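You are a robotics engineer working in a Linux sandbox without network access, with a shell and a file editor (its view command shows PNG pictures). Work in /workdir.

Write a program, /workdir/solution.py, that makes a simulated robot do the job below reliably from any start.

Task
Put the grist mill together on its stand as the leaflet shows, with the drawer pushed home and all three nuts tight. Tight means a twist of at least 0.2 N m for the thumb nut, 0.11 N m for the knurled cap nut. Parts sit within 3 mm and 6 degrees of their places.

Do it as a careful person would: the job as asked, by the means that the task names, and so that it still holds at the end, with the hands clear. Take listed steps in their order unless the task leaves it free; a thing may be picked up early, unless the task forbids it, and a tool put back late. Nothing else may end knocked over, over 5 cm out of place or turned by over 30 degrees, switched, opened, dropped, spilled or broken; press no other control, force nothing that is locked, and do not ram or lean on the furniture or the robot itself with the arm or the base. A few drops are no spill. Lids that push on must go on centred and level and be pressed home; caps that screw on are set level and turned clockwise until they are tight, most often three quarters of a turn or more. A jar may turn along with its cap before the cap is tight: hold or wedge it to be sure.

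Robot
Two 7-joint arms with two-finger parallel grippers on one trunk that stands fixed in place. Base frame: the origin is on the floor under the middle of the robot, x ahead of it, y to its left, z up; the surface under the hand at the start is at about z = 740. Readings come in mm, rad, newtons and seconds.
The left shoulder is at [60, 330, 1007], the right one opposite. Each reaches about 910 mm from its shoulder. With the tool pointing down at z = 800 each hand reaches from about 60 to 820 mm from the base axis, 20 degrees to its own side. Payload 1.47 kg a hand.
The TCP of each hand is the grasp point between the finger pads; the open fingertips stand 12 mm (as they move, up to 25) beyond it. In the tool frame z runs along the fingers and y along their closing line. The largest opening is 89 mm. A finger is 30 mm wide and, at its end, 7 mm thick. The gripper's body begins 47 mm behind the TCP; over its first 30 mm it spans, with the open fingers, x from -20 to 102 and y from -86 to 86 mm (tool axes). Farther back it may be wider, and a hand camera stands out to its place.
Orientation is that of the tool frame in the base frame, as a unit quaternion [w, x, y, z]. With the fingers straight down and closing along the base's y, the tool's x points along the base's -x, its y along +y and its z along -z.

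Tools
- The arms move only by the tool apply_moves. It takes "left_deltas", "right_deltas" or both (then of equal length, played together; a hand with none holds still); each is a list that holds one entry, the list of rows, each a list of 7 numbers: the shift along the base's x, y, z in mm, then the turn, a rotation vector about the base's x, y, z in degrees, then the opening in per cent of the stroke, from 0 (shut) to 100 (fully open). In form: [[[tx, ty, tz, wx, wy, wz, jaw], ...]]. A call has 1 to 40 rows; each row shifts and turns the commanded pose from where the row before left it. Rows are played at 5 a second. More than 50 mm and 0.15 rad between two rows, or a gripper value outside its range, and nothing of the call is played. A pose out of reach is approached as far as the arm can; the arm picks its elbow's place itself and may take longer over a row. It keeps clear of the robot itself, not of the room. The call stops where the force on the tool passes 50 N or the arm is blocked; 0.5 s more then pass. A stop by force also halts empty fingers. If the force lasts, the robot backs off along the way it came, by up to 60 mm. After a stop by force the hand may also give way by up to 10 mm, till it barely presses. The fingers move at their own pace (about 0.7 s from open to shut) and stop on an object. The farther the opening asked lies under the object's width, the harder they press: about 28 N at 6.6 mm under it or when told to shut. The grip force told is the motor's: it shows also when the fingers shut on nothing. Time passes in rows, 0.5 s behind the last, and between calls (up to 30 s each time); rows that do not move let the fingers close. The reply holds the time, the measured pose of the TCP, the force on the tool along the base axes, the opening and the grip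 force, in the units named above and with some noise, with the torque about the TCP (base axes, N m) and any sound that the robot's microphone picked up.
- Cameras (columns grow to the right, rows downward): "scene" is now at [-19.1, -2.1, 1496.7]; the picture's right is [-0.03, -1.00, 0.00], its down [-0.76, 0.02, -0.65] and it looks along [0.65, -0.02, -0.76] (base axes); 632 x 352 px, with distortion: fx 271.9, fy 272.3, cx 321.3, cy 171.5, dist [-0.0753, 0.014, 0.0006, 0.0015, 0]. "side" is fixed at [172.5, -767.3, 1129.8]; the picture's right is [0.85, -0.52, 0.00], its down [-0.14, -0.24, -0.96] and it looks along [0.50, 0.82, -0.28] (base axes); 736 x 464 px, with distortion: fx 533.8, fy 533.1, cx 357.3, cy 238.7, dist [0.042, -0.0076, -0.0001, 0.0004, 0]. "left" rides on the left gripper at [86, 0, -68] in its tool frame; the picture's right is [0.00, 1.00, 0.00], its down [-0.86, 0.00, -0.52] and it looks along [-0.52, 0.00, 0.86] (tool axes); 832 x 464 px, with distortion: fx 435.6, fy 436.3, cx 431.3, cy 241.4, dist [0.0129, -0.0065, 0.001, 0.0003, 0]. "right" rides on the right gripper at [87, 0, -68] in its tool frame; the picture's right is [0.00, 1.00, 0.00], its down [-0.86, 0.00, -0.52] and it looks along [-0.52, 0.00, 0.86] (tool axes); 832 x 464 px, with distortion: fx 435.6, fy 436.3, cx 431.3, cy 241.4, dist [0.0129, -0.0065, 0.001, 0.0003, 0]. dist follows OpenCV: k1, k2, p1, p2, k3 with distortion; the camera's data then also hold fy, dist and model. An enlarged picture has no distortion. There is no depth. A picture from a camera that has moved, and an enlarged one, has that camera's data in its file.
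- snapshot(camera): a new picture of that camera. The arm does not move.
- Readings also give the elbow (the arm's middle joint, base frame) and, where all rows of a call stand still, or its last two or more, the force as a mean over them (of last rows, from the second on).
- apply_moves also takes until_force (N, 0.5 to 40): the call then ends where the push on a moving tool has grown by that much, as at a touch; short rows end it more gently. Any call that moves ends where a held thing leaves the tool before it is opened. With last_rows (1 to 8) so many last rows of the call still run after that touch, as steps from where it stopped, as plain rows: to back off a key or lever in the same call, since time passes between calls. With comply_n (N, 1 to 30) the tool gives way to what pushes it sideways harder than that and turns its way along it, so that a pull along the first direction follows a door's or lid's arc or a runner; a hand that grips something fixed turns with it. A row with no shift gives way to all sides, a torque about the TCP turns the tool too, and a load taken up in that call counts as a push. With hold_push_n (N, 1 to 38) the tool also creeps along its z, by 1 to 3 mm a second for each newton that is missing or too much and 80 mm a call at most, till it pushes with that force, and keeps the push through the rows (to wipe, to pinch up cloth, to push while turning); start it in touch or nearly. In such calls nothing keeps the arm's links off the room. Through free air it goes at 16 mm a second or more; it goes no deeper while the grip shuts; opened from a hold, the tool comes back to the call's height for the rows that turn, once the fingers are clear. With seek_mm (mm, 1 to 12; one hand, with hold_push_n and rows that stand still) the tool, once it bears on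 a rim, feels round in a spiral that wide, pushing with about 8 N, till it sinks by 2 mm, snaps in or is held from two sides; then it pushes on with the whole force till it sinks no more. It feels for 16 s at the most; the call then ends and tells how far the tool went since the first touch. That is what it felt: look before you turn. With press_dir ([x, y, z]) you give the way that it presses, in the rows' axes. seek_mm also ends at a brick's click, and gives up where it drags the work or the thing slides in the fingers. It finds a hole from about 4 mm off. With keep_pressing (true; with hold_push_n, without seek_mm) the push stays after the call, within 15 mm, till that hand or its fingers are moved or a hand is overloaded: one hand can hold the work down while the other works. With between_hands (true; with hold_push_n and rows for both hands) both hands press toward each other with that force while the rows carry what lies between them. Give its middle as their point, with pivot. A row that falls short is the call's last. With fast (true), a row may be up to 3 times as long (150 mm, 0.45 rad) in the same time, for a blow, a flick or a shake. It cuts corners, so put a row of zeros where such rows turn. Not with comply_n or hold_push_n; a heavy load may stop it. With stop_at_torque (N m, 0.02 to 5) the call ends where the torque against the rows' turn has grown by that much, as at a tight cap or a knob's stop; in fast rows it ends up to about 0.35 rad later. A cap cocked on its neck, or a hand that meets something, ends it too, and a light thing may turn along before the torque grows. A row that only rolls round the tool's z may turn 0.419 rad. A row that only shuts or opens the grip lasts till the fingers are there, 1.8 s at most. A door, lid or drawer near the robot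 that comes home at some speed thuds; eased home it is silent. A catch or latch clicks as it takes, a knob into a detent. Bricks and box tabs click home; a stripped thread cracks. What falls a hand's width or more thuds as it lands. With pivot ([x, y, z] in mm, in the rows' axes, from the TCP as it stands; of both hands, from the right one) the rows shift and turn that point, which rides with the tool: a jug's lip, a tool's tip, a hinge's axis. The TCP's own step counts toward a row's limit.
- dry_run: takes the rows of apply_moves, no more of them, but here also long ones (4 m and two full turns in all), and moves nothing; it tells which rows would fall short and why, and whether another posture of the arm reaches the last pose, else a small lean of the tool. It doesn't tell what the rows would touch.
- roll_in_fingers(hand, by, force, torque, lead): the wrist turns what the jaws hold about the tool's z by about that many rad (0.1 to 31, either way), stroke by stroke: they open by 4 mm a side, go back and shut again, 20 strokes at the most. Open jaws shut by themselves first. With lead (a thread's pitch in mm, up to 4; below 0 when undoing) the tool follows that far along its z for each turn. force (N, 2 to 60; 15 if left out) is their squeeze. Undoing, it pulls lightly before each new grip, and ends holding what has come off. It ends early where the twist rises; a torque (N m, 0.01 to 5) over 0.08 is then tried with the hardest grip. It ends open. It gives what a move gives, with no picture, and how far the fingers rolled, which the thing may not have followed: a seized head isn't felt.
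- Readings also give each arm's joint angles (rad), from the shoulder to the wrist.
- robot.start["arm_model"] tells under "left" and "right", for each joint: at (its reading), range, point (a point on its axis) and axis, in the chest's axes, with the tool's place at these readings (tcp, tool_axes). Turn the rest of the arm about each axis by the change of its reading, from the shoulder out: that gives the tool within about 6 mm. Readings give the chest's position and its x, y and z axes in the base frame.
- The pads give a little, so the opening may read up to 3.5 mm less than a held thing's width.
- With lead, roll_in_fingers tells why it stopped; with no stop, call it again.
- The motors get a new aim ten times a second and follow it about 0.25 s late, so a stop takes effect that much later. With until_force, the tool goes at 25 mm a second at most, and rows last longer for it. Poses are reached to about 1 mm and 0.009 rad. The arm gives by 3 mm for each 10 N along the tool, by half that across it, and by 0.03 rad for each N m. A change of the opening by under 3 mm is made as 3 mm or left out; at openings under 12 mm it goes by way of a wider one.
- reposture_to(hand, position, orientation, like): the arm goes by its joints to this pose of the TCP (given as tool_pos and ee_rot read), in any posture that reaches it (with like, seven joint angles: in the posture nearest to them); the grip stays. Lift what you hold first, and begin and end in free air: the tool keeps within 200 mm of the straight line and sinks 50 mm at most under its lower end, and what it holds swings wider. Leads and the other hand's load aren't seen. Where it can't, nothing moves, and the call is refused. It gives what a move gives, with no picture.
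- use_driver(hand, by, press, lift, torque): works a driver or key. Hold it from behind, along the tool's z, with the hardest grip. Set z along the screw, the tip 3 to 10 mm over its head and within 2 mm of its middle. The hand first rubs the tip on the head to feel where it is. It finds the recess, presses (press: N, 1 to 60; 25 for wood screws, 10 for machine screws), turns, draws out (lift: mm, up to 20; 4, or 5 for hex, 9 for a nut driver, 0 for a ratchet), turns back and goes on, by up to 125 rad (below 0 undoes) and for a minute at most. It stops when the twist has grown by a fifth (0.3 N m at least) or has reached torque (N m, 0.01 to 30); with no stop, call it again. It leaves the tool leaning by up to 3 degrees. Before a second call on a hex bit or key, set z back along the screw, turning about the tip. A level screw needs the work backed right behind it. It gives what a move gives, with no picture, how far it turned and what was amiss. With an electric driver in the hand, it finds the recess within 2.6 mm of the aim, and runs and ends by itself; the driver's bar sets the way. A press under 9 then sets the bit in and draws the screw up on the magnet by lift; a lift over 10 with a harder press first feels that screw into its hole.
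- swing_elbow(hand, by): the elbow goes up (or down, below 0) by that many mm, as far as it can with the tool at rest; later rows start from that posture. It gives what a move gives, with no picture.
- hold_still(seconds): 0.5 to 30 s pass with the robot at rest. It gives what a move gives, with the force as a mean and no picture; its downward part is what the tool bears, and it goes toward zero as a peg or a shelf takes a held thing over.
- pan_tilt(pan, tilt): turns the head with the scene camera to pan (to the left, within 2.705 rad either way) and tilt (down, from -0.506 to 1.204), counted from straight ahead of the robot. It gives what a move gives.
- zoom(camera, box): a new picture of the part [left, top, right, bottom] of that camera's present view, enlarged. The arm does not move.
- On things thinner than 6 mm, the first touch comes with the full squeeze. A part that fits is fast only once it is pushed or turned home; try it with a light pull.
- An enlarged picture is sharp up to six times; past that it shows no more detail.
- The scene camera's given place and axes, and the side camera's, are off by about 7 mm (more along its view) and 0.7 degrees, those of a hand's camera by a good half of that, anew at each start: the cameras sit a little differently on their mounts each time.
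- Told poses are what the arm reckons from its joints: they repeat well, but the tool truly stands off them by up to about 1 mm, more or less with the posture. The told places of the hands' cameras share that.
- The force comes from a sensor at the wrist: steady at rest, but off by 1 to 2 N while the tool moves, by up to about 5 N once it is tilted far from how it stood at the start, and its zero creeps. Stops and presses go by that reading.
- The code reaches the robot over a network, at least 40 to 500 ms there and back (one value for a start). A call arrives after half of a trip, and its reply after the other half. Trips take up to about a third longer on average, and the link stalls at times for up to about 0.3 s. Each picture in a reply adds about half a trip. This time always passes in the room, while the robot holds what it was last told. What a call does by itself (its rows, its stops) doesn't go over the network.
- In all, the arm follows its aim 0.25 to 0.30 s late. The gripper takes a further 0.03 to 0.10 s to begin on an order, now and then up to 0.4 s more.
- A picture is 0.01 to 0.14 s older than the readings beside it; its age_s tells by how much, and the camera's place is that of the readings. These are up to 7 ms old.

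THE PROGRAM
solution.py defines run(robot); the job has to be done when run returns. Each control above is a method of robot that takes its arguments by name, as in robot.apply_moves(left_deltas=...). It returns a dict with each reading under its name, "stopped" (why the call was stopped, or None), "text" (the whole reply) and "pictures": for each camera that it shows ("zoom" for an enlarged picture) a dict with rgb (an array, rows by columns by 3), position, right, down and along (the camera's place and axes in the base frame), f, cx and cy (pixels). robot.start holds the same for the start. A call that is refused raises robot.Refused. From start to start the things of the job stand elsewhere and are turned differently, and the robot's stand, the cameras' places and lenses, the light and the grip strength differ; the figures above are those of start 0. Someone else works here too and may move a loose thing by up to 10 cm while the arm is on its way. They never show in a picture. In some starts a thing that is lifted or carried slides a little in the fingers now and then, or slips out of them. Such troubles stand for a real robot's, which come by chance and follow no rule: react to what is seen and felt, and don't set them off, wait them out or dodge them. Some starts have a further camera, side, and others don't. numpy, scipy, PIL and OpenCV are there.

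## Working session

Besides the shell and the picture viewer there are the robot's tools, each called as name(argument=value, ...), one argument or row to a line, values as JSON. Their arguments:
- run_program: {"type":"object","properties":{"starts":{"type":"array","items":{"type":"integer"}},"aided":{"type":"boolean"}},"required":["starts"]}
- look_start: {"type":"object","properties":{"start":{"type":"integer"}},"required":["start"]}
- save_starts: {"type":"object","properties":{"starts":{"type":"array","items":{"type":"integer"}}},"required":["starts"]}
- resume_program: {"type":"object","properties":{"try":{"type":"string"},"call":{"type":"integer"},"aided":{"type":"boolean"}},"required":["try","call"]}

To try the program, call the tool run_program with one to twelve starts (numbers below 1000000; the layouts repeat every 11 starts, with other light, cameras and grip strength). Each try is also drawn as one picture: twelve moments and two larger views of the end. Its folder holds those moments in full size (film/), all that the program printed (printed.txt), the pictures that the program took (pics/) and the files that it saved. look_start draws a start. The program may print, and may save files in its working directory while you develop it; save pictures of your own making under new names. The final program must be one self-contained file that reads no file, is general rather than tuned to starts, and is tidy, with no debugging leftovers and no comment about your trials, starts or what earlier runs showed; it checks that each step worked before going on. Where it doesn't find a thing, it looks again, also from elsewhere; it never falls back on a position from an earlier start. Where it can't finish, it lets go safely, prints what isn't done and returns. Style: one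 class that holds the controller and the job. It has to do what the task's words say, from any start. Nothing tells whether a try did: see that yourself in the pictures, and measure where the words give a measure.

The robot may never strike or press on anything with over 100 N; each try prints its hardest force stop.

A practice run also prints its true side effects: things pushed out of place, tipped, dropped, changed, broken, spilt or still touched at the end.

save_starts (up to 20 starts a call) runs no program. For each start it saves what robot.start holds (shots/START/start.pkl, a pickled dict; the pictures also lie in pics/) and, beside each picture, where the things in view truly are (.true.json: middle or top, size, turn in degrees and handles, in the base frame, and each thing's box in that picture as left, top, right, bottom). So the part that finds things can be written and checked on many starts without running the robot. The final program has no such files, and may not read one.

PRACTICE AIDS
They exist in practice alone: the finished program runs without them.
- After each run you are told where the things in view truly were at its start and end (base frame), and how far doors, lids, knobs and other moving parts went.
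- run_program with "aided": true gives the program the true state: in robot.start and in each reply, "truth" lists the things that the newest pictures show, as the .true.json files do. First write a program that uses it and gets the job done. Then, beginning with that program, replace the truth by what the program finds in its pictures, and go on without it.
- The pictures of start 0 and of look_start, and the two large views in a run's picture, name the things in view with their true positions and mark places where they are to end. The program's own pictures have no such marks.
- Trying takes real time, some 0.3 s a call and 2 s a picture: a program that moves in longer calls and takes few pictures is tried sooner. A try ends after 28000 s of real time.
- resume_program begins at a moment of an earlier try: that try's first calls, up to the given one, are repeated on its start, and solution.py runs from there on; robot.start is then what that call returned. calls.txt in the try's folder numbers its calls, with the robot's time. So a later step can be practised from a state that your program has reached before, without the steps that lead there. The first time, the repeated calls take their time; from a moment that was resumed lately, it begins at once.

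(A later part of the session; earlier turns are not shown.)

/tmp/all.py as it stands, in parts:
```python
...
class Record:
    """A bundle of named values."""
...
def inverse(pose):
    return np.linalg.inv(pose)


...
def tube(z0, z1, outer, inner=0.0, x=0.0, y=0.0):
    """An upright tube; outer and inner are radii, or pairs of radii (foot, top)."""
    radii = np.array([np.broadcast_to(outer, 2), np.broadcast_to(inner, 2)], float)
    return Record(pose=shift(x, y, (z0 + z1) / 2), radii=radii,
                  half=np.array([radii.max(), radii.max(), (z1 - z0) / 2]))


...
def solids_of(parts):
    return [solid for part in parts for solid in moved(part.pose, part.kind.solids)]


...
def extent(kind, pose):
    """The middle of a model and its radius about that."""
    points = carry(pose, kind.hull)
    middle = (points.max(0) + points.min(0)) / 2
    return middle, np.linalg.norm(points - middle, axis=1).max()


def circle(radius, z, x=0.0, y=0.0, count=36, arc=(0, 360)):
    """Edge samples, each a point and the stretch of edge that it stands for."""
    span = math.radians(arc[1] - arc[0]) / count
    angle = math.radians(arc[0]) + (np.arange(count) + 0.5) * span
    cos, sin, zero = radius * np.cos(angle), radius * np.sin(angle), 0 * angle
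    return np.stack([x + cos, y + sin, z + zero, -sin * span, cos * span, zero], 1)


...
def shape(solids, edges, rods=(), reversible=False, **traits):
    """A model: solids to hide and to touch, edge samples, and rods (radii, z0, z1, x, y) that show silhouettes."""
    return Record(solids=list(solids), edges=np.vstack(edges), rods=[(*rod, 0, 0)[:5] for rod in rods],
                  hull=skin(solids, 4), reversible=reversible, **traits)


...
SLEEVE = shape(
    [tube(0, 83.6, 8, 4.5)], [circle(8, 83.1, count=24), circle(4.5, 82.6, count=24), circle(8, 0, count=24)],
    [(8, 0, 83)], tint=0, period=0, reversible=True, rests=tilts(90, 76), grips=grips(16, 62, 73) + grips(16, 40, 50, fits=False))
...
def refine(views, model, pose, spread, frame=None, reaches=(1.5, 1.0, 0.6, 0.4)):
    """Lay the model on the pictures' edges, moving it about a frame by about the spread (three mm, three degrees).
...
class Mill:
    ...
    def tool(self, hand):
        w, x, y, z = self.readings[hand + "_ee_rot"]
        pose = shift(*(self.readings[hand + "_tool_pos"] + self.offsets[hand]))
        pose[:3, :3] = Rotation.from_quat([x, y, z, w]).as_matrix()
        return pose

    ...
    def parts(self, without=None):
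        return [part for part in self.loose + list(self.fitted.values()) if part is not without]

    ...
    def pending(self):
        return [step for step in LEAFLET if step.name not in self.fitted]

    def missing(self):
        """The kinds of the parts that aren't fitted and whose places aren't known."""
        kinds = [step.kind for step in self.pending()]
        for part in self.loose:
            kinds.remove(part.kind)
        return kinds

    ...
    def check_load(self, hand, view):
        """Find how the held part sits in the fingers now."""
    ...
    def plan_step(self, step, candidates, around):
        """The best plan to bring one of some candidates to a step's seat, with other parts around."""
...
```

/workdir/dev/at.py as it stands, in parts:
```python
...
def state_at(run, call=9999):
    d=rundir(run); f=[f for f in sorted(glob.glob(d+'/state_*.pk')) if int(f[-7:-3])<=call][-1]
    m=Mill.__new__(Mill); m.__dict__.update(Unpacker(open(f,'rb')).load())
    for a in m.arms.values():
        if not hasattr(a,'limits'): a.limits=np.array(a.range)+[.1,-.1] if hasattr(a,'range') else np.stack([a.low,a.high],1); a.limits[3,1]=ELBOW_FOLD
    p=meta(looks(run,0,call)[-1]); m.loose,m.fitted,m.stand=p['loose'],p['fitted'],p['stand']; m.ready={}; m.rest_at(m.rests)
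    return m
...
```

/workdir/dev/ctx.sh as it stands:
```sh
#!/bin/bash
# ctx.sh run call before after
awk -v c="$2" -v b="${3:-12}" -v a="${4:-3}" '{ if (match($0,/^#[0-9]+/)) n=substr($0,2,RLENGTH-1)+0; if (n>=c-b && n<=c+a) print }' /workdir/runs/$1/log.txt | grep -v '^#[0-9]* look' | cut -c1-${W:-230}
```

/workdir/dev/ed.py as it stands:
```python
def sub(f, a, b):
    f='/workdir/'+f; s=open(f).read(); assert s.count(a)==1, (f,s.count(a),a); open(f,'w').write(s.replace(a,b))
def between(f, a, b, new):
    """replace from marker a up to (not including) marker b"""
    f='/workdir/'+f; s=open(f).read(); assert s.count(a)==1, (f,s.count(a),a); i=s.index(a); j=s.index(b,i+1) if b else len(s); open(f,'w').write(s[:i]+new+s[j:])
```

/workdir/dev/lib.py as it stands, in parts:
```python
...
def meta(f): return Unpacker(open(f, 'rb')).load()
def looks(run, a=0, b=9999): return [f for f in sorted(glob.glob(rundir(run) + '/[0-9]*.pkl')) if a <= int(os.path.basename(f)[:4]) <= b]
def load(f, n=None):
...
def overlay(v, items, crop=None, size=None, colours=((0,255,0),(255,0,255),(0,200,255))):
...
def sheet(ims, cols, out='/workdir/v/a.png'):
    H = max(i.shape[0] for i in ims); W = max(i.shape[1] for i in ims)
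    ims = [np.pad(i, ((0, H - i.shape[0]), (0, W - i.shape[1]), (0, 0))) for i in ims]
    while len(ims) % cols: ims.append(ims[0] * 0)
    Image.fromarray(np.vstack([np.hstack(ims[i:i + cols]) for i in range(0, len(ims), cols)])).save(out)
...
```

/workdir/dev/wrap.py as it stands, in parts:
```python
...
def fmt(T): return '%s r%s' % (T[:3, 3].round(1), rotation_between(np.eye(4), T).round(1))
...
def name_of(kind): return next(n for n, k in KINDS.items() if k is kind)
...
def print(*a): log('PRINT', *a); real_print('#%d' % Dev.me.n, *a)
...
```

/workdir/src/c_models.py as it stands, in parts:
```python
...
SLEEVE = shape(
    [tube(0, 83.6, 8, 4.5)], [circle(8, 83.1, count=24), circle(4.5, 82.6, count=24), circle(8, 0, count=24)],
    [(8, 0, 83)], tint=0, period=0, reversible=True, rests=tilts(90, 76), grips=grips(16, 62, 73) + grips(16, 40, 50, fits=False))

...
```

```bash
cd /workdir; export OMP_NUM_THREADS=1 OPENBLAS_NUM_THREADS=1; grep -h -A12 "== fetched sleeve" runs/023_start{46,47,49,52,53,55,57}/log.txt | grep -E "fit sleeve|TRUTH|seek|TOUCH" | cut -c1-170 | head -60; cat > /tmp/t3.py <<'E'
import sys; sys.path.insert(0,'/workdir/dev')
from at import *
ims=[]
for run,n in (('023_start47',440),('023_start55',400),('023_start57',441)):
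    v=load(run,n); p=v.pic; m=Mill.__new__(Mill); m.held={'h':Record(**vars(p['held']))}; v.screens+=solids_of(p['fitted'].values()); before=p['held'].in_hand
    m.check_load('h',v); ims.append(overlay(v,[(SLEEVE,v.tool@before),(SLEEVE,v.tool@m.held['h'].in_hand)],crop=500))
sheet(ims,3)
E
python3 /tmp/t3.py
```

```text
    TRUTH held spacer sleeve [ 0.53 -0.47  0.29] yaw 169.0 tilt 1
    fit sleeve 0.70 d [-0.2  0.1 -0. ] r[ 0.1  0.1 -0. ]
    fit sleeve 0.81 d [-1.5  1.4 -4.9] r[-0.8 -1.6 -0. ]
#364 t590 apply r[  0.   0. -97.   0.   0.   0.] until_f=7 -> [631.1  35.3 999.9] w16.0 F[0.5, -0.4, 0.5] j7 1.14 stopped in row 6 (right hand): TOUCH
#365 t601 apply r[0. 0. 0. 0. 0. 0.] hold_pu=8,seek_mm=3,press_d=[0, 0, -1] -> [626.7  37.2 920.2] w16.0 F[0.3, -0.4, 0.3] j7 1.17 
    TRUTH held spacer sleeve [ 0.47 -0.46  0.1 ] yaw 76.0 tilt 0
    fit sleeve 0.66 d [ 0.5  0.1 -0. ] r[ 0.  -0.2  0. ]
    fit sleeve 0.67 d [ 0.1  1.5 -3.1] r[-2.  0.  0.]
    TRUTH held spacer sleeve [ 0.68 -0.2   0.21] yaw -131.0 tilt 0
    fit sleeve 0.53 d [ 0.3 -0.5 -0. ] r[-0.3 -0.2  0.2]
    fit sleeve 0.69 d [-1.2 -1.5 -6.3] r[ 1.1 -0.9 -0. ]
#419 t756 apply r[  0.    0.  -96.9   0.    0.    0. ] until_f=7 -> [675.8  84.6 974.5] w15.5 F[-1.0, 0.0, -1.1] j7 -0.24 stopped in row 10 (right hand): TOUCH
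#420 t763 apply r[0. 0. 0. 0. 0. 0.] hold_pu=8,seek_mm=3,press_d=[0, 0, -1] -> [673.9  82.5 909.4] w15.1 F[-1.1, 0.2, 1.4] j7 -0.25 stopped in row 3 (right hand): it sank
    TRUTH held spacer sleeve [-0.26 -0.24 -0.31] yaw 173.0 tilt 0
    fit sleeve 0.63 d [-0.2  0.1 -0. ] r[ 0.2  0.1 -0. ]
    fit sleeve 0.84 d [-1.9  0.7 -5. ] r[-0.9 -1.8 -0. ]
#442 t796 apply r[  0.    0.  -96.9   0.    0.    0. ] until_f=7 -> [682.  -47.8 999.8] w15.8 F[-0.5, 0.5, -0.1] j7 0.99 stopped in row 6 (right hand): TOUCH
#443 t804 apply r[0. 0. 0. 0. 0. 0.] hold_pu=8,seek_mm=3,press_d=[0, 0, -1] -> [679.7 -48.5 979.9] w15.5 F[-0.5, 1.3, 0.2] j7 1.00 stopped in row 3 (right hand): it sank 
#444 t805 apply r[  0.    0.  -63.7   0.    0.    0. ] until_f=7 -> [679.4 -47.8 978. ] w15.5 F[-0.5, 1.4, -1.4] j7 1.00 stopped in row 3 (right hand): TOUCH
    TRUTH held spacer sleeve [-0.41 -0.04  0.98] yaw 47.0 tilt 0
    fit sleeve 0.66 d [ 0.4 -0.3 -0. ] r[-0.2 -0.3  0.2]
    fit sleeve 0.66 d [ 0.3 -0.5 -0.8] r[-0.1 -0.3  0.2]
    TRUTH held spacer sleeve [ 0.3  -0.47 -0.11] yaw -49.0 tilt 0
    fit sleeve 0.70 d [-0.1  0.2 -0. ] r[ 0.1  0.  -0. ]
    fit sleeve 0.82 d [-1.5  0.7 -4.7] r[-0.9 -1.6 -0. ]
#381 t692 apply r[  0.    0.  -98.3   0.    0.    0. ] until_f=7 -> [ 680.9  -47.3 1000. ] w16.0 F[0.0, 0.0, -0.2] j7 0.99 stopped in row 6 (right hand): TOUCH
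#382 t702 apply r[0. 0. 0. 0. 0. 0.] hold_pu=8,seek_mm=3,press_d=[0, 0, -1] -> [676.9 -45.4 920.5] w16.0 F[-0.1, 0.2, -0.1] j7 1.03 
    TRUTH held spacer sleeve [0.41 0.08 0.5 ] yaw 167.0 tilt 0
    fit sleeve 0.61 d [-0.2 -0.3 -0.1] r[-0.3  0.2  0.1]
    fit sleeve 0.78 d [-1.8  1.  -5.6] r[-1.2 -1.7  0. ]
#422 t679 apply r[  0.    0.  -97.3   0.    0.    0. ] until_f=7 -> [ 630.8   33.6 1000.3] w16.0 F[0.1, 0.2, 0.7] j7 1.14 stopped in row 6 (right hand): TOUCH
#423 t692 apply r[0. 0. 0. 0. 0. 0.] hold_pu=8,seek_mm=3,press_d=[0, 0, -1] -> [626.   36.2 920.2] w16.0 F[0.2, 0.3, 0.3] j7 1.17 
    TRUTH held spacer sleeve [ 0.16 -0.6   0.4 ] yaw 71.0 tilt 1
    fit sleeve 0.64 d [ 0.5 -0.  -0. ] r[-0.  -0.3 -0. ]
    fit sleeve 0.66 d [ 0.6  1.2 -2.9] r[-2.2 -0.5  0. ]
    TRUTH held spacer sleeve [0.11 0.8  0.07] yaw -174.0 tilt 0
    fit sleeve 0.58 d [-0.4  0.2 -0. ] r[ 0.1  0.3 -0. ]
    fit sleeve 0.71 d [-1.6  0.5 -5.3] r[ 0.3 -0.7 -0.1]
#345 t726 apply r[  0.   0. -97.   0.   0.   0.] until_f=7 -> [623.1 135.4 960.4] w15.6 F[-1.4, 0.3, 0.6] j7 0.80 stopped in row 14 (right hand): TOUCH
#346 t750 apply r[0. 0. 0. 0. 0. 0.] hold_pu=8,seek_mm=3,press_d=[0, 0, -1] -> [620.7 135.2 897.9] w15.2 F[1.1, 5.3, 8.0] j7 0.88 
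    TRUTH held spacer sleeve [0.5  0.07 0.2 ] yaw -158.0 tilt 0
    fit sleeve 0.57 d [ 0.7  0.1 -0. ] r[ 0.  -0.3 -0. ]
    fit sleeve 0.72 d [ 0.3 -2.4  5.2] r[ 1.  -0.1 -0. ]
#368 t786 apply r[  0.    0.  -98.5   0.    0.    0. ] until_f=7 -> [627.6   9.  998.5] w15.6 F[-0.4, 0.5, 0.3] j7 2.10 stopped in row 4 (right hand): TOUCH
#369 t793 apply r[0. 0. 0. 0. 0. 0.] hold_pu=8,seek_mm=3,press_d=[0, 0, -1] -> [629.1   6.4 965.6] w15.2 F[-0.4, 0.1, 0.8] j7 2.09 stopped in row 3 (right hand): it sank 
#370 t794 apply r[  0.    0.  -61.3   0.    0.    0. ] until_f=7 -> [629.2   6.3 965.6] w15.2 F[-0.3, 0.6, 0.9] j7 2.09 stopped in row 3 (right hand): TOUCH
    TRUTH held spacer sleeve [ 0.67 -0.69  0.9 ] yaw 171.0 tilt 0
    fit sleeve 0.61 d [-0.4 -0.3 -0.1] r[-0.1  0.2  0.1]
    fit sleeve 0.72 d [-1.8  1.2 -5.7] r[-1.  -1.7  0. ]
#402 t734 apply r[  0.    0.  -97.8   0.    0.    0. ] until_f=7 -> [630.8  34.3 999.4] w16.1 F[0.7, -0.1, 0.3] j7 1.14 stopped in row 6 (right hand): TOUCH
#403 t741 apply r[0. 0. 0. 0. 0. 0.] hold_pu=8,seek_mm=3,press_d=[0, 0, -1] -> [629.1  33.6 979.4] w16.1 F[0.4, 0.7, 0.8] j7 1.15 stopped in row 3 (right hand): it sank a
#404 t742 apply r[  0.    0.  -62.8   0.    0.    0. ] until_f=7 -> [628.7  34.  977.1] w16.1 F[0.2, 0.8, -2.2] j7 1.15 stopped in row 3 (right hand): TOUCH
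    TRUTH held spacer sleeve [-0.31 -0.86 -0.4 ] yaw 112.0 tilt 0
    fit sleeve 0.54 d [-0.   0.1 -0.2] r[0.2 0.1 0. ]
    fit sleeve 0.63 d [ 0.2  2.  -4.1] r[-2.3  0.1 -0. ]
    TRUTH held spacer sleeve [0.85 0.07 0.2 ] yaw 167.0 tilt 0
    fit sleeve 0.69 d [-0.1 -0.3 -0. ] r[-0.4  0.1  0.1]
    fit sleeve 0.84 d [-1.2  0.6 -4.4] r[-1.3 -1.5  0.1]
#420 t736 apply r[  0.    0.  -96.8   0.    0.    0. ] until_f=7 -> [628.9  35.  975.6] w16.0 F[-0.5, 0.1, -0.4] j7 1.15 stopped in row 10 (right hand): TOUCH
#421 t743 apply r[0. 0. 0. 0. 0. 0.] hold_pu=8,seek_mm=3,press_d=[0, 0, -1] -> [625.7  37.4 902.2] w16.0 F[-0.5, 0.2, 2.2] j7 1.21 stopped in row 3 (right hand): it sank 
```

View /workdir/v/a.png

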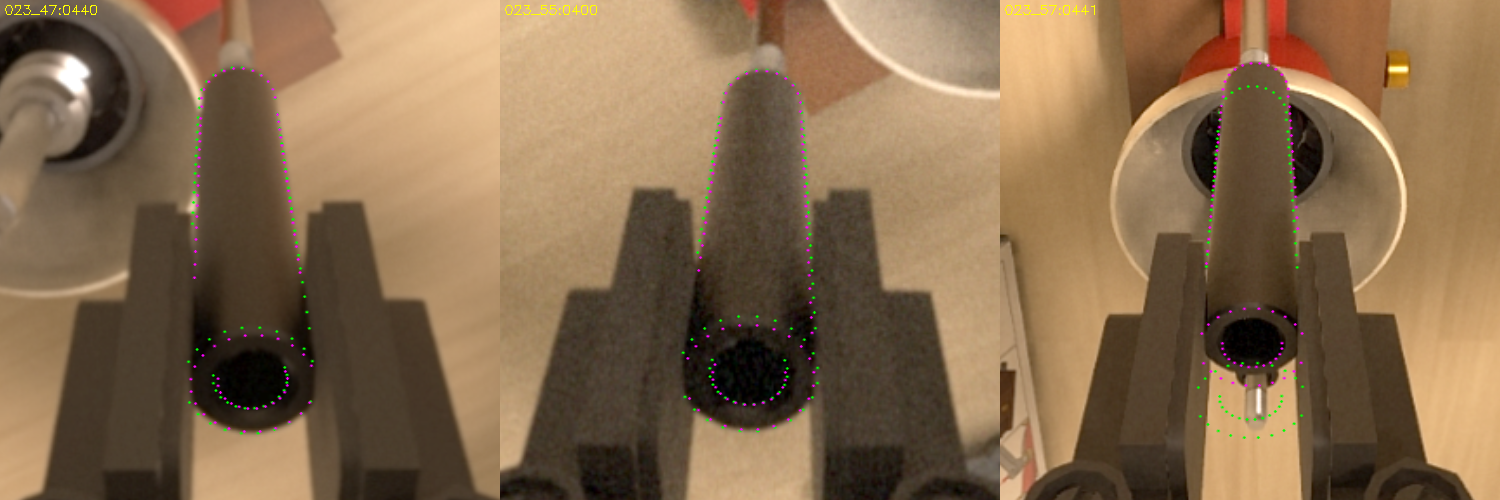

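```bash
cd /workdir; export OMP_NUM_THREADS=1 OPENBLAS_NUM_THREADS=1; cat > /tmp/t4.py <<'E'
import sys; sys.path.insert(0,'/workdir/dev')
from at import *
V=[]
for d in sorted(glob.glob('/workdir/runs/02[23]_*')):
    for f in looks(d.split('/')[-1]):
        p=meta(f)
        if p['held'] and p['held'].kind is SLEEVE:
            c=extent(SLEEVE,p['tool']@p['held'].in_hand)[0]
            if min(np.linalg.norm(c-t['centre']) for t in p['truth'])<2:
                v=load(f); v.screens+=solids_of(p['fitted'].values()); V.append((v,p['held']))
print(len(V))
def model(q):
    r,rt,zt,ri,zi,rb,zb=q
    return shape([tube(0,83.6,r,4.5)],[circle(rt,zt,count=24),circle(ri,zi,count=24),circle(rb,zb,count=24)],[(r,0,83)])
def sc(q,full=False):
    k=model(q); out=[]
    for v,load_ in V:
        pose,frame=v.tool@load_.in_hand,v.tool.copy(); frame[:3,3]=(pose@load_.grip.frame)[:3,3]
        a=refine([v],k,pose,[.15,.3,.15,.3,.3,.5],frame); out.append(a.score)
        if full:
            b=refine([v],k,pose,[3,.3,3,.3,5,.5],frame,(4,2.5,1.5,1,.6,.4)); print('%.2f %.2f'%(a.score,b.score),(inverse(v.tool)@b.pose-load_.in_hand)[:3,3])
    return np.mean(out)
q=np.array([8,8,83.1,4.5,82.6,8,0.]); best=sc(q); print(best)
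for step in (.3,.3,.15,.15,.07):
    for i in range(7):
        for s in (1,-1):
            while True:
                t=q.copy(); t[i]+=s*step; x=sc(t)
                if x>best+.001: q,best=t,x
                else: break
    print(q,best,flush=True)
sc(q,True)
E
python3 /tmp/t4.py
```

```text
19
0.6575399377573804
[ 7.7  7.4 83.4  4.5 82.6  6.8  0. ] 0.7740625690784516
[ 7.7  7.4 83.4  4.5 82.6  6.8  0. ] 0.7740625690784516
[ 7.7  7.4 83.4  4.5 82.6  6.8  0. ] 0.7740625690784516
[ 7.7  7.4 83.4  4.5 82.6  6.8  0. ] 0.7740625690784516
[ 7.7  7.4 83.4  4.5 82.6  6.8  0. ] 0.7740625690784516
0.73 0.75 [ 1.1   0.14 -4.75]
0.79 0.79 [ 1.82  0.48 -0.54]
0.85 0.84 [-0.63 -0.39  0.04]
0.67 0.74 [ 6.2   0.03 -2.26]
0.71 0.71 [-1.71  0.04  0.8 ]
0.85 0.85 [-0.4   0.27  0.5 ]
0.92 0.93 [ 1.47  0.26 -0.45]
0.85 0.83 [ 6.25 -0.15 -2.29]
0.66 0.68 [-0.42 -0.05 -3.82]
0.84 0.84 [ 0.32  0.03 -0.12]
0.76 0.77 [-1.35  0.33  0.78]
0.77 0.81 [ 3.76  0.19 -0.58]
0.80 0.82 [-1.24 -0.04  0.59]
0.73 0.67 [10.16 -0.1  -0.55]
0.75 0.75 [-0.39 -0.42 -0.25]
0.75 0.66 [10.46 -0.34 -0.48]
0.72 0.71 [-1.32 -0.07  0.19]
0.70 0.66 [10.7   0.14 -0.52]
0.85 0.86 [ 0.12  0.04 -0.28]
```

```bash
cd /workdir; export OMP_NUM_THREADS=1 OPENBLAS_NUM_THREADS=1; python3 - <<'E'
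import sys; sys.path.insert(0,'dev')
from ed import *
sub('src/c_models.py','''[circle(8, 83.1, count=24), circle(4.5, 82.6, count=24), circle(8, 0, count=24)],
    [(8, 0, 83)]''','''[circle(7.4, 83.4, count=24), circle(4.5, 82.6, count=24), circle(7.1, 0, count=24)],
    [(7.72, 0, 83)]''')
E
cat > /tmp/t5.py <<'E'
import sys; sys.path.insert(0,'/workdir/dev')
from at import *
m=state_at('023_start50',583); print([name_of(k) for k in m.missing()], m.pending()[0].name, fmt(m.loose[-1].pose), name_of(m.loose[-1].kind))
p=m.plan_step(m.pending()[0],m.loose,m.parts()); print(p.cost,getattr(p,'lean',0))
E
python3 /tmp/t5.py; W=170 dev/ctx.sh 023_start50 590 10 16 | grep -v "fit \|pin "; rm -f dev/state.py; dev/build.sh dev/wrap.py; rm -rf old/src_024; cp -r src old/src_024
```

```text
['spindle'] spindle [460. 120. 740.] rot[0.   0.   9.78] nut
inf 0
#580 t1192 repos l  -> [ 299.9  360.3 1100.1] w88.9 F[0.3, -0.1, 0.2] j7 -0.18 
#581 t1193 apply r[0. 0. 0. 0. 0. 0.]  -> [ 300.2 -360.2 1099.9] w25.5 F[1.0, -0.7, -0.1] j7 -0.18 
#582 t1197 repos r  -> [620.4 -16.7 901.5] w25.5 F[0.8, -0.6, -0.3] j7 -1.52 
#585 t1199 apply r[-2.4 -0.7  9.9 -0.   0.   0.5]  -> [617.5 -18.  911.8] w25.5 F[0.6, -0.8, -0.3] j7 -1.53 
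#586 t1202 apply r[  0.   0. -50.   0.   0.   0.] until_f=6 -> [618.  -17.7 860.9] w25.5 F[0.5, -0.8, -0.3] j7 -1.52 
#587 t1203 apply r[  1.3   0.7 -19.9   0.    0.    0. ] until_f=6 -> [618.8 -17.2 841.3] w25.5 F[0.5, -0.8, -0.1] j7 -1.52 
#588 t1206 apply r[0. 0. 0. 0. 0. 0.]  -> [618.9 -17.  841.6] w11.5 F[0.6, -1.6, 0.2] j7 -1.52 
#591 t1210 apply r[ 0.  0. 60.  0.  0.  0.] until_f=12 -> [619.2 -16.4 901. ] w11.5 F[0.8, -1.0, -1.8] j7 -1.52 
== fetched spindle right lean 0 cost 7.9 width 12.0
    TRUTH held mill spindle [-1.78  0.68  2.58] yaw -142.0 tilt 79
#594 t1213 repos r  -> [ 619.9  -16.7 1021.5] w11.5 F[0.7, -1.1, -1.5] j7 -1.52 
#595 t1216 repos r  -> [411.1 227.  911.1] w11.5 F[1.2, -1.1, -1.9] j7 -2.23 
#596 t1219 apply r[  0.   0. -63.  -0.   0.   0.] until_f=5 -> [411.2 227.6 851.2] w11.5 F[1.0, -1.9, 2.4] j7 -2.30 
#597 t1220 apply r[0. 0. 0. 0. 0. 0.]  -> [411.3 227.7 851.2] w17.5 F[1.5, -1.1, -0.6] j7 -2.30 
#598 t1222 apply r[ 0.  0. 12.  0.  0.  0.] until_f=8 -> [411.5 226.4 860. ] w17.5 F[1.2, -1.2, -0.5] j7 -2.29 
#599 t1223 apply r[0. 0. 0. 0. 0. 0.]  -> [411.4 226.4 859.9] w25.5 F[1.1, -1.2, -0.4] j7 -2.29 
#600 t1225 apply r[ 0.  0. 48.  0.  0.  0.] until_f=8 -> [410.7 226.3 908.5] w25.5 F[1.5, -1.1, -0.5] j7 -2.23 
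#601 t1231 repos r  -> [ 300.1 -360.1 1100. ] w25.5 F[0.8, -1.2, -0.3] j7 -0.18 
#602 t1233 apply l[0. 0. 0. 0. 0. 0.]  -> [ 300.3  359.9 1099.9] w25.9 F[0.2, -0.3, -0.3] j7 -0.18 
#603 t1236 repos l  -> [399.8 239.8 895.4] w25.9 F[0.0, 0.0, -0.1] j7 2.23 
#606 t1239 apply l[  0.3  -0.1 -10.    0.    0.    0.8]  -> [400.  239.8 885.6] w25.9 F[0.1, -0.1, -0.1] j7 2.25 
```

run_program(
  starts=[50,51,52,53,54,56,57,58,59,60,61,62],
  aided=true,
)

```text
start 50: the program ran to its end; ended at 1913 s after 741 calls; force stops 0; side effects: none; picture: runs/024_start50/film.png
truly, at the start (base frame, mm): grits drawer middle [479.0, 342.0, 760.0], turned 3.0 degrees; sieve ring middle [777.0, -10.0, 745.0], turned -156.0 degrees; brass bush middle [393.0, -80.0, 748.0], turned -105.0 degrees; brass bush middle [515.0, -399.0, 748.0], turned -29.0 degrees; mill spindle middle [762.0, -326.0, 816.0], turned -103.0 degrees; cone burr middle [540.0, -169.0, 751.0], turned 125.0 degrees; feed worm middle [635.0, -385.0, 752.0], turned 90.0 degrees; burr housing middle [734.0, 176.0, 758.0], turned -88.0 degrees; ring burr middle [567.0, 229.0, 751.0], turned 75.0 degrees; enamel hopper middle [706.0, 423.0, 763.0], turned -29.0 degrees; spacer sleeve middle [786.0, -219.0, 790.0], turned -103.0 degrees; spacer sleeve middle [775.0, -268.0, 790.0], turned -103.0 degrees; bridge bar middle [718.0, -265.0, 760.0], turned -103.0 degrees; mill crank middle [556.0, 122.0, 759.0], turned 114.0 degrees; thumb nut middle [465.0, -252.0, 746.0], turned -10.0 degrees; thumb nut middle [465.0, 26.0, 746.0], turned 33.0 degrees
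truly, at the end (base frame, mm): grits drawer middle [615.0, -30.0, 766.0], turned -90.0 degrees; sieve ring middle [629.0, -30.0, 803.0], turned 118.0 degrees; brass bush middle [629.0, -30.0, 898.0], turned -135.0 degrees; brass bush middle [628.0, -30.0, 806.0], turned -57.0 degrees; mill spindle middle [629.0, -31.0, 867.0], turned 75.0 degrees; cone burr middle [628.0, -30.0, 829.0], turned -42.0 degrees; feed worm middle [629.0, -30.0, 852.0], turned 17.0 degrees; burr housing middle [628.0, -30.0, 816.0], turned -90.0 degrees; ring burr middle [629.0, -30.0, 832.0], turned 90.0 degrees; enamel hopper middle [628.0, -31.0, 857.0], turned -116.0 degrees; spacer sleeve middle [627.0, -96.0, 848.0], turned 171.0 degrees; spacer sleeve middle [628.0, 35.0, 848.0], turned -166.0 degrees; bridge bar middle [628.0, -30.0, 894.0], turned 90.0 degrees; mill crank middle [660.0, -48.0, 934.0], turned -30.0 degrees; thumb nut middle [628.0, 36.0, 904.0], turned -3.0 degrees; thumb nut middle [628.0, -96.0, 904.0], turned 72.0 degrees
#222 fit the cone burr: the part slipped out of the fingers
#360 fit the ring burr: the part slipped out of the fingers
#737 The mill is put together.
calls 737 cpu 187

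start 51: the simulator could not run this start; take another

start 52: the program ran to its end; ended at 1689 s after 666 calls; force stops 1, the hardest at 50 N; side effects: mill sieve is still touched; picture: runs/024_start52/film.png
truly, at the start (base frame, mm): grits drawer middle [445.0, 304.0, 760.0], turned -7.0 degrees; sieve ring middle [426.0, -44.0, 745.0], turned -4.0 degrees; brass bush middle [795.0, -131.0, 748.0], turned -94.0 degrees; brass bush middle [504.0, -105.0, 748.0], turned -127.0 degrees; mill spindle middle [697.0, -366.0, 816.0], turned -91.0 degrees; cone burr middle [843.0, -293.0, 751.0], turned -93.0 degrees; feed worm middle [363.0, -311.0, 752.0], turned 59.0 degrees; burr housing middle [626.0, 180.0, 758.0], turned 151.0 degrees; ring burr middle [741.0, 55.0, 751.0], turned 94.0 degrees; enamel hopper middle [697.0, 347.0, 763.0], turned -163.0 degrees; spacer sleeve middle [699.0, -256.0, 790.0], turned -91.0 degrees; spacer sleeve middle [698.0, -306.0, 790.0], turned -91.0 degrees; bridge bar middle [642.0, -315.0, 760.0], turned -91.0 degrees; mill crank middle [790.0, -85.0, 759.0], turned -2.0 degrees; thumb nut middle [510.0, -43.0, 746.0], turned 45.0 degrees; thumb nut middle [685.0, -149.0, 746.0], turned -92.0 degrees
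truly, at the end (base frame, mm): grits drawer middle [615.0, -29.0, 766.0], turned -90.0 degrees; sieve ring middle [184.0, 221.0, 745.0], turned -127.0 degrees; brass bush middle [628.0, -30.0, 898.0], turned 165.0 degrees; brass bush middle [628.0, -30.0, 806.0], turned -75.0 degrees; mill spindle middle [628.0, -30.0, 867.0], turned 75.0 degrees; cone burr middle [628.0, -30.0, 829.0], turned 17.0 degrees; feed worm middle [628.0, -30.0, 852.0], turned -49.0 degrees; burr housing middle [628.0, -31.0, 816.0], turned -90.0 degrees; ring burr middle [627.0, -31.0, 832.0], turned -90.0 degrees; enamel hopper middle [627.0, -31.0, 857.0], turned 119.0 degrees; spacer sleeve middle [628.0, 36.0, 848.0], turned -120.0 degrees; spacer sleeve middle [628.0, -97.0, 848.0], turned 60.0 degrees; bridge bar middle [627.0, -30.0, 894.0], turned 90.0 degrees; mill crank middle [659.0, -48.0, 934.0], turned -30.0 degrees; thumb nut middle [628.0, 36.0, 904.0], turned 83.0 degrees; thumb nut middle [628.0, -96.0, 904.0], turned -144.0 degrees
#664 The mill is put together.
calls 664 cpu 139

start 53: the program ran to its end; ended at 1748 s after 589 calls; force stops 0; side effects: none; picture: runs/024_start53/film.png
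truly, at the start (base frame, mm): grits drawer middle [466.0, 471.0, 760.0], turned -94.0 degrees; sieve ring middle [474.0, 217.0, 745.0], turned 17.0 degrees; brass bush middle [602.0, -193.0, 748.0], turned 87.0 degrees; brass bush middle [804.0, -8.0, 748.0], turned -138.0 degrees; mill spindle middle [746.0, -225.0, 816.0], turned -90.0 degrees; cone burr middle [483.0, -333.0, 751.0], turned -92.0 degrees; feed worm middle [493.0, 99.0, 752.0], turned 84.0 degrees; burr housing middle [722.0, 320.0, 758.0], turned -77.0 degrees; ring burr middle [405.0, 335.0, 751.0], turned -3.0 degrees; enamel hopper middle [703.0, 483.0, 763.0], turned -104.0 degrees; spacer sleeve middle [746.0, -115.0, 790.0], turned -90.0 degrees; spacer sleeve middle [746.0, -165.0, 790.0], turned -90.0 degrees; bridge bar middle [690.0, -175.0, 760.0], turned -90.0 degrees; mill crank middle [759.0, 82.0, 759.0], turned 131.0 degrees; thumb nut middle [626.0, -49.0, 746.0], turned -69.0 degrees; thumb nut middle [529.0, -79.0, 746.0], turned -68.0 degrees
truly, at the end (base frame, mm): grits drawer middle [616.0, 71.0, 766.0], turned -90.0 degrees; sieve ring middle [628.0, 70.0, 803.0], turned 59.0 degrees; brass bush middle [628.0, 70.0, 806.0], turned 85.0 degrees; brass bush middle [629.0, 70.0, 898.0], turned 165.0 degrees; mill spindle middle [629.0, 70.0, 867.0], turned 136.0 degrees; cone burr middle [629.0, 70.0, 829.0], turned 77.0 degrees; feed worm middle [629.0, 70.0, 852.0], turned 16.0 degrees; burr housing middle [628.0, 69.0, 816.0], turned -90.0 degrees; ring burr middle [628.0, 70.0, 832.0], turned -90.0 degrees; enamel hopper middle [628.0, 70.0, 857.0], turned 154.0 degrees; spacer sleeve middle [628.0, 135.0, 848.0], turned -177.0 degrees; spacer sleeve middle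 [628.0, 4.0, 848.0], turned -160.0 degrees; bridge bar middle [628.0, 69.0, 894.0], turned -90.0 degrees; mill crank middle [660.0, 52.0, 934.0], turned -29.0 degrees; thumb nut middle [628.0, 4.0, 904.0], turned -102.0 degrees; thumb nut middle [628.0, 136.0, 904.0], turned -24.0 degrees
#586 The mill is put together.
calls 586 cpu 131

start 54: the program ran to its end; ended at 1857 s after 788 calls; force stops 0; side effects: none; picture: runs/024_start54/film.png
truly, at the start (base frame, mm): grits drawer middle [483.0, 345.0, 760.0], turned -147.0 degrees; sieve ring middle [673.0, 123.0, 745.0], turned 123.0 degrees; brass bush middle [866.0, -233.0, 748.0], turned 180.0 degrees; brass bush middle [542.0, -206.0, 748.0], turned -164.0 degrees; mill spindle middle [706.0, -374.0, 816.0], turned -83.0 degrees; cone burr middle [541.0, 59.0, 751.0], turned -110.0 degrees; feed worm middle [364.0, -153.0, 752.0], turned -102.0 degrees; burr housing middle [810.0, -104.0, 758.0], turned -164.0 degrees; ring burr middle [416.0, 134.0, 751.0], turned -49.0 degrees; enamel hopper middle [678.0, 245.0, 763.0], turned 96.0 degrees; spacer sleeve middle [692.0, -265.0, 790.0], turned -83.0 degrees; spacer sleeve middle [699.0, -314.0, 790.0], turned -83.0 degrees; bridge bar middle [644.0, -332.0, 760.0], turned -83.0 degrees; mill crank middle [714.0, -198.0, 759.0], turned -6.0 degrees; thumb nut middle [457.0, -121.0, 746.0], turned -93.0 degrees; thumb nut middle [472.0, -348.0, 746.0], turned -69.0 degrees
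truly, at the end (base frame, mm): grits drawer middle [615.0, -80.0, 766.0], turned -90.0 degrees; sieve ring middle [628.0, -81.0, 803.0], turned 134.0 degrees; brass bush middle [628.0, -81.0, 898.0], turned 85.0 degrees; brass bush middle [628.0, -80.0, 806.0], turned -147.0 degrees; mill spindle middle [628.0, -80.0, 867.0], turned -79.0 degrees; cone burr middle [628.0, -81.0, 829.0], turned 40.0 degrees; feed worm middle [628.0, -81.0, 852.0], turned 41.0 degrees; burr housing middle [628.0, -81.0, 816.0], turned 90.0 degrees; ring burr middle [629.0, -80.0, 832.0], turned 90.0 degrees; enamel hopper middle [629.0, -79.0, 857.0], turned 10.0 degrees; spacer sleeve middle [628.0, -15.0, 848.0], turned 88.0 degrees; spacer sleeve middle [627.0, -146.0, 848.0], turned 63.0 degrees; bridge bar middle [628.0, -81.0, 894.0], turned 90.0 degrees; mill crank middle [593.0, -69.0, 932.0], turned 161.0 degrees; thumb nut middle [628.0, -146.0, 904.0], turned -131.0 degrees; thumb nut middle [628.0, -14.0, 904.0], turned -45.0 degrees
#564 fit the cap nut: stopped (left hand): the arm was blocked; the commanded pose is now the measured one
#606 fit the cap nut: stopped (left hand): the arm was blocked; the commanded pose is now the measured one
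#650 fit the cap nut: stopped (left hand): the arm was blocked; the commanded pose is now the measured one
#694 fit the cap nut: stopped (left hand): the arm was blocked; the commanded pose is now the measured one
#737 fit the cap nut: stopped (left hand): the arm was blocked; the commanded pose is now the measured one
#781 fit the cap nut: stopped (left hand): the arm was blocked; the commanded pose is now the measured one
#781 fit the cap nut: giving up
#785 Not done: fit the cap nut, turn the crank to its place.
calls 785 cpu 157

start 56: the program ran to its end; ended at 2208 s after 920 calls; force stops 0; side effects: none; picture: runs/024_start56/film.png
truly, at the start (base frame, mm): grits drawer middle [578.0, 399.0, 760.0], turned 11.0 degrees; sieve ring middle [506.0, -73.0, 745.0], turned -124.0 degrees; brass bush middle [902.0, -202.0, 748.0], turned 162.0 degrees; brass bush middle [801.0, -286.0, 748.0], turned 149.0 degrees; mill spindle middle [676.0, -393.0, 816.0], turned -101.0 degrees; cone burr middle [518.0, -249.0, 751.0], turned 173.0 degrees; feed worm middle [453.0, -265.0, 752.0], turned -10.0 degrees; burr housing middle [658.0, 115.0, 758.0], turned 20.0 degrees; ring burr middle [542.0, 239.0, 751.0], turned 0.0 degrees; enamel hopper middle [718.0, 413.0, 763.0], turned 7.0 degrees; spacer sleeve middle [698.0, -285.0, 790.0], turned -101.0 degrees; spacer sleeve middle [688.0, -334.0, 790.0], turned -101.0 degrees; bridge bar middle [631.0, -333.0, 760.0], turned -101.0 degrees; mill crank middle [359.0, 235.0, 759.0], turned 49.0 degrees; thumb nut middle [505.0, 73.0, 746.0], turned -86.0 degrees; thumb nut middle [715.0, -34.0, 746.0], turned -31.0 degrees
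truly, at the end (base frame, mm): 
#189 fit the lower bush: the part slipped out of the fingers
#247 fit the lower bush: the part slipped out of the fingers
#574 fit the right sleeve: the part slipped out of the fingers
#733 fit the upper bush: there is no way to carry the part
#769 fit the upper bush: there is no way to carry the part
#805 fit the upper bush: there is no way to carry the part
#841 fit the upper bush: there is no way to carry the part
#877 fit the upper bush: there is no way to carry the part
#913 fit the upper bush: there is no way to carry the part
#913 fit the upper bush: giving up
#916 Not done: fit the upper bush, fit the crank, fit the cap nut, turn the crank to its place.
calls 916 cpu 320

start 57: the program ran to its end; ended at 1647 s after 601 calls; force stops 0; side effects: none; picture: runs/024_start57/film.png
truly, at the start (base frame, mm): grits drawer middle [348.0, 314.0, 760.0], turned 117.0 degrees; sieve ring middle [686.0, 128.0, 745.0], turned 48.0 degrees; brass bush middle [689.0, -482.0, 748.0], turned 92.0 degrees; brass bush middle [839.0, -355.0, 748.0], turned -52.0 degrees; mill spindle middle [745.0, -333.0, 816.0], turned -92.0 degrees; cone burr middle [719.0, -118.0, 751.0], turned 91.0 degrees; feed worm middle [884.0, -402.0, 752.0], turned -14.0 degrees; burr housing middle [391.0, 71.0, 758.0], turned -79.0 degrees; ring burr middle [525.0, 176.0, 751.0], turned -40.0 degrees; enamel hopper middle [621.0, 379.0, 763.0], turned -137.0 degrees; spacer sleeve middle [749.0, -223.0, 790.0], turned -92.0 degrees; spacer sleeve middle [747.0, -273.0, 790.0], turned -92.0 degrees; bridge bar middle [691.0, -282.0, 760.0], turned -92.0 degrees; mill crank middle [773.0, -32.0, 759.0], turned -42.0 degrees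; thumb nut middle [615.0, -433.0, 746.0], turned 110.0 degrees; thumb nut middle [558.0, -276.0, 746.0], turned 113.0 degrees
truly, at the end (base frame, mm): grits drawer middle [615.0, -29.0, 766.0], turned -90.0 degrees; sieve ring middle [628.0, -30.0, 803.0], turned 81.0 degrees; brass bush middle [628.0, -30.0, 806.0], turned 51.0 degrees; brass bush middle [629.0, -30.0, 898.0], turned -105.0 degrees; mill spindle middle [629.0, -30.0, 867.0], turned 75.0 degrees; cone burr middle [628.0, -29.0, 829.0], turned 11.0 degrees; feed worm middle [629.0, -30.0, 852.0], turned 136.0 degrees; burr housing middle [628.0, -30.0, 816.0], turned -90.0 degrees; ring burr middle [628.0, -30.0, 832.0], turned -90.0 degrees; enamel hopper middle [628.0, -30.0, 857.0], turned -126.0 degrees; spacer sleeve middle [628.0, 36.0, 848.0], turned 154.0 degrees; spacer sleeve middle [628.0, -97.0, 848.0], turned 95.0 degrees; bridge bar middle [628.0, -30.0, 894.0], turned 90.0 degrees; mill crank middle [660.0, -47.0, 934.0], turned -30.0 degrees; thumb nut middle [628.0, -96.0, 904.0], turned 130.0 degrees; thumb nut middle [628.0, 36.0, 904.0], turned 133.0 degrees
#600 The mill is put together.
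calls 600 cpu 132

start 58: the simulator could not run this start; take another

start 59: the program ran to its end; ended at 1768 s after 599 calls; force stops 1, the hardest at 50 N; side effects: none; picture: runs/024_start59/film.png
truly, at the start (base frame, mm): grits drawer middle [430.0, 404.0, 760.0], turned -121.0 degrees; sieve ring middle [338.0, 71.0, 745.0], turned -124.0 degrees; brass bush middle [817.0, -184.0, 748.0], turned -113.0 degrees; brass bush middle [440.0, -200.0, 748.0], turned -94.0 degrees; mill spindle middle [708.0, -325.0, 816.0], turned -67.0 degrees; cone burr middle [762.0, -505.0, 751.0], turned 111.0 degrees; feed worm middle [723.0, -145.0, 752.0], turned 4.0 degrees; burr housing middle [599.0, 130.0, 758.0], turned -171.0 degrees; ring burr middle [502.0, -98.0, 751.0], turned 154.0 degrees; enamel hopper middle [698.0, 253.0, 763.0], turned -169.0 degrees; spacer sleeve middle [664.0, -224.0, 790.0], turned -67.0 degrees; spacer sleeve middle [684.0, -270.0, 790.0], turned -67.0 degrees; bridge bar middle [636.0, -301.0, 760.0], turned -67.0 degrees; mill crank middle [578.0, 294.0, 759.0], turned -119.0 degrees; thumb nut middle [749.0, -70.0, 746.0], turned -100.0 degrees; thumb nut middle [874.0, -455.0, 746.0], turned 116.0 degrees
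truly, at the end (base frame, mm): grits drawer middle [615.0, -81.0, 766.0], turned -90.0 degrees; sieve ring middle [628.0, -80.0, 803.0], turned -69.0 degrees; brass bush middle [629.0, -80.0, 898.0], turned 106.0 degrees; brass bush middle [628.0, -80.0, 806.0], turned -34.0 degrees; mill spindle middle [629.0, -80.0, 867.0], turned 136.0 degrees; cone burr middle [629.0, -80.0, 829.0], turned 16.0 degrees; feed worm middle [629.0, -80.0, 852.0], turned 136.0 degrees; burr housing middle [628.0, -80.0, 816.0], turned -90.0 degrees; ring burr middle [628.0, -80.0, 832.0], turned -90.0 degrees; enamel hopper middle [628.0, -80.0, 857.0], turned 85.0 degrees; spacer sleeve middle [629.0, -14.0, 848.0], turned 45.0 degrees; spacer sleeve middle [628.0, -146.0, 848.0], turned 91.0 degrees; bridge bar middle [628.0, -80.0, 894.0], turned 90.0 degrees; mill crank middle [661.0, -98.0, 934.0], turned -29.0 degrees; thumb nut middle [628.0, -146.0, 904.0], turned 63.0 degrees; thumb nut middle [628.0, -14.0, 904.0], turned 47.0 degrees
#597 The mill is put together.
calls 597 cpu 141

start 60: the program ran to its end; ended at 2102 s after 923 calls; force stops 0; side effects: none; picture: runs/024_start60/film.png
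truly, at the start (base frame, mm): grits drawer middle [572.0, 393.0, 760.0], turned -104.0 degrees; sieve ring middle [538.0, 5.0, 745.0], turned 71.0 degrees; brass bush middle [562.0, -194.0, 748.0], turned 157.0 degrees; brass bush middle [371.0, -124.0, 748.0], turned 71.0 degrees; mill spindle middle [788.0, -314.0, 816.0], turned -72.0 degrees; cone burr middle [542.0, -131.0, 751.0], turned 129.0 degrees; feed worm middle [630.0, -169.0, 752.0], turned 111.0 degrees; burr housing middle [697.0, 242.0, 758.0], turned 163.0 degrees; ring burr middle [550.0, 126.0, 751.0], turned 26.0 degrees; enamel hopper middle [748.0, 446.0, 763.0], turned -146.0 degrees; spacer sleeve middle [754.0, -209.0, 790.0], turned -72.0 degrees; spacer sleeve middle [769.0, -257.0, 790.0], turned -72.0 degrees; bridge bar middle [719.0, -284.0, 760.0], turned -72.0 degrees; mill crank middle [845.0, 25.0, 759.0], turned 15.0 degrees; thumb nut middle [679.0, -125.0, 746.0], turned -86.0 degrees; thumb nut middle [502.0, -249.0, 746.0], turned -48.0 degrees
truly, at the end (base frame, mm): grits drawer middle [665.0, 21.0, 766.0], turned -90.0 degrees; sieve ring middle [678.0, 20.0, 803.0], turned 129.0 degrees; brass bush middle [678.0, 19.0, 898.0], turned -165.0 degrees; brass bush middle [678.0, 20.0, 806.0], turned 164.0 degrees; mill spindle middle [678.0, 19.0, 867.0], turned 9.0 degrees; cone burr middle [678.0, 19.0, 829.0], turned -169.0 degrees; feed worm middle [678.0, 19.0, 852.0], turned 131.0 degrees; burr housing middle [678.0, 20.0, 816.0], turned -90.0 degrees; ring burr middle [679.0, 20.0, 832.0], turned 90.0 degrees; enamel hopper middle [680.0, 20.0, 857.0], turned 167.0 degrees; spacer sleeve middle [678.0, 86.0, 848.0], turned 64.0 degrees; spacer sleeve middle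 [678.0, -46.0, 848.0], turned 39.0 degrees; bridge bar middle [678.0, 20.0, 894.0], turned -90.0 degrees; mill crank middle [551.0, -125.0, 759.0], turned -159.0 degrees; thumb nut middle [678.0, -46.0, 904.0], turned 70.0 degrees; thumb nut middle [678.0, 86.0, 904.0], turned -97.0 degrees
#554 fit the cap nut: the part isn't seen in its seat
#622 fit the cap nut: the part is caught
#693 fit the cap nut: there is no way to carry the part
#764 fit the cap nut: there is no way to carry the part
#835 fit the cap nut: there is no way to carry the part
#917 fit the cap nut: the part isn't found
#917 fit the cap nut: giving up
#920 Not done: fit the cap nut, turn the crank to its place.
calls 920 cpu 380

start 61: the program ran to its end; ended at 2007 s after 695 calls; force stops 1, the hardest at 98 N; side effects: none; picture: runs/024_start61/film.png
truly, at the start (base frame, mm): grits drawer middle [479.0, 342.0, 760.0], turned 3.0 degrees; sieve ring middle [777.0, -10.0, 745.0], turned -156.0 degrees; brass bush middle [393.0, -80.0, 748.0], turned -105.0 degrees; brass bush middle [515.0, -399.0, 748.0], turned -29.0 degrees; mill spindle middle [762.0, -326.0, 816.0], turned -103.0 degrees; cone burr middle [540.0, -169.0, 751.0], turned 125.0 degrees; feed worm middle [635.0, -385.0, 752.0], turned 90.0 degrees; burr housing middle [734.0, 176.0, 758.0], turned -88.0 degrees; ring burr middle [567.0, 229.0, 751.0], turned 75.0 degrees; enamel hopper middle [706.0, 423.0, 763.0], turned -29.0 degrees; spacer sleeve middle [786.0, -219.0, 790.0], turned -103.0 degrees; spacer sleeve middle [775.0, -268.0, 790.0], turned -103.0 degrees; bridge bar middle [718.0, -265.0, 760.0], turned -103.0 degrees; mill crank middle [556.0, 122.0, 759.0], turned 114.0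 degrees; thumb nut middle [465.0, -252.0, 746.0], turned -10.0 degrees; thumb nut middle [465.0, 26.0, 746.0], turned 33.0 degrees
truly, at the end (base frame, mm): grits drawer middle [615.0, -30.0, 766.0], turned -90.0 degrees; sieve ring middle [628.0, -30.0, 803.0], turned 119.0 degrees; brass bush middle [628.0, -30.0, 806.0], turned -71.0 degrees; brass bush middle [629.0, -30.0, 898.0], turned -15.0 degrees; mill spindle middle [629.0, -30.0, 867.0], turned 75.0 degrees; cone burr middle [629.0, -30.0, 829.0], turned -47.0 degrees; feed worm middle [629.0, -30.0, 852.0], turned 14.0 degrees; burr housing middle [628.0, -30.0, 816.0], turned -90.0 degrees; ring burr middle [628.0, -30.0, 832.0], turned 90.0 degrees; enamel hopper middle [628.0, -30.0, 857.0], turned -154.0 degrees; spacer sleeve middle [628.0, -96.0, 848.0], turned -128.0 degrees; spacer sleeve middle [628.0, 35.0, 848.0], turned -168.0 degrees; bridge bar middle [628.0, -30.0, 894.0], turned 90.0 degrees; mill crank middle [660.0, -48.0, 934.0], turned -30.0 degrees; thumb nut middle [628.0, 36.0, 904.0], turned -80.0 degrees; thumb nut middle [628.0, -96.0, 904.0], turned 71.0 degrees
#284 fit the ring burr: stopped (right hand): the force on the tool passed its limit at 98 N (the readings are from after the stop); the commanded pose is now the measured one
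#597 fit the cap nut: the nut doesn't get tight
#694 The mill is put together.
calls 694 cpu 161

start 62: the program ran to its end; ended at 2702 s after 1159 calls; force stops 1, the hardest at 50 N; side effects: none; picture: runs/024_start62/film.png
truly, at the start (base frame, mm): grits drawer middle [483.0, 362.0, 760.0], turned -161.0 degrees; sieve ring middle [511.0, 75.0, 745.0], turned 37.0 degrees; brass bush middle [669.0, 102.0, 748.0], turned -83.0 degrees; brass bush middle [449.0, 6.0, 748.0], turned -18.0 degrees; mill spindle middle [705.0, -284.0, 816.0], turned -84.0 degrees; cone burr middle [727.0, 80.0, 751.0], turned -157.0 degrees; feed worm middle [887.0, -106.0, 752.0], turned -104.0 degrees; burr housing middle [688.0, 238.0, 758.0], turned 169.0 degrees; ring burr middle [510.0, 176.0, 751.0], turned -137.0 degrees; enamel hopper middle [705.0, 411.0, 763.0], turned -2.0 degrees; spacer sleeve middle [695.0, -174.0, 790.0], turned -84.0 degrees; spacer sleeve middle [700.0, -224.0, 790.0], turned -84.0 degrees; bridge bar middle [645.0, -239.0, 760.0], turned -84.0 degrees; mill crank middle [460.0, -70.0, 759.0], turned 147.0 degrees; thumb nut middle [749.0, 1.0, 746.0], turned 0.0 degrees; thumb nut middle [808.0, -68.0, 746.0], turned 93.0 degrees
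truly, at the end (base frame, mm): grits drawer middle [615.0, -29.0, 766.0], turned -90.0 degrees; sieve ring middle [628.0, -30.0, 803.0], turned 92.0 degrees; brass bush middle [628.0, -30.0, 898.0], turned -78.0 degrees; mill spindle middle [629.0, -30.0, 867.0], turned 76.0 degrees; cone burr middle [628.0, -29.0, 829.0], turned 17.0 degrees; feed worm middle [629.0, -30.0, 852.0], turned 76.0 degrees; burr housing middle [628.0, -30.0, 816.0], turned -90.0 degrees; ring burr middle [628.0, -30.0, 832.0], turned -90.0 degrees; enamel hopper middle [628.0, -29.0, 857.0], turned -121.0 degrees; spacer sleeve middle [628.0, -96.0, 848.0], turned -42.0 degrees; spacer sleeve middle [628.0, 36.0, 848.0], turned 152.0 degrees; bridge bar middle [628.0, -30.0, 894.0], turned 90.0 degrees; mill crank middle [660.0, -47.0, 934.0], turned -29.0 degrees; thumb nut middle [628.0, -96.0, 904.0], turned -46.0 degrees; thumb nut middle [628.0, 36.0, 904.0], turned -23.0 degrees; knurled cap nut middle [629.0, -30.0, 933.0], turned -67.0 degrees
#100 fit the drawer: the part slipped out of the fingers
#147 fit the drawer: the part isn't where it was
#240 fit the drawer: the part slipped out of the fingers
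#440 fit the feed worm: the part slipped out of the fingers
#597 fit the left sleeve: the part slipped out of the fingers
#723 fit the left thumb nut: the part slipped out of the fingers
#853 fit the upper bush: the part slipped out of the fingers
#910 fit the upper bush: the part slipped out of the fingers
#1012 fit the crank: the part slipped out of the fingers
#1153 The mill is put together.
calls 1153 cpu 374
```

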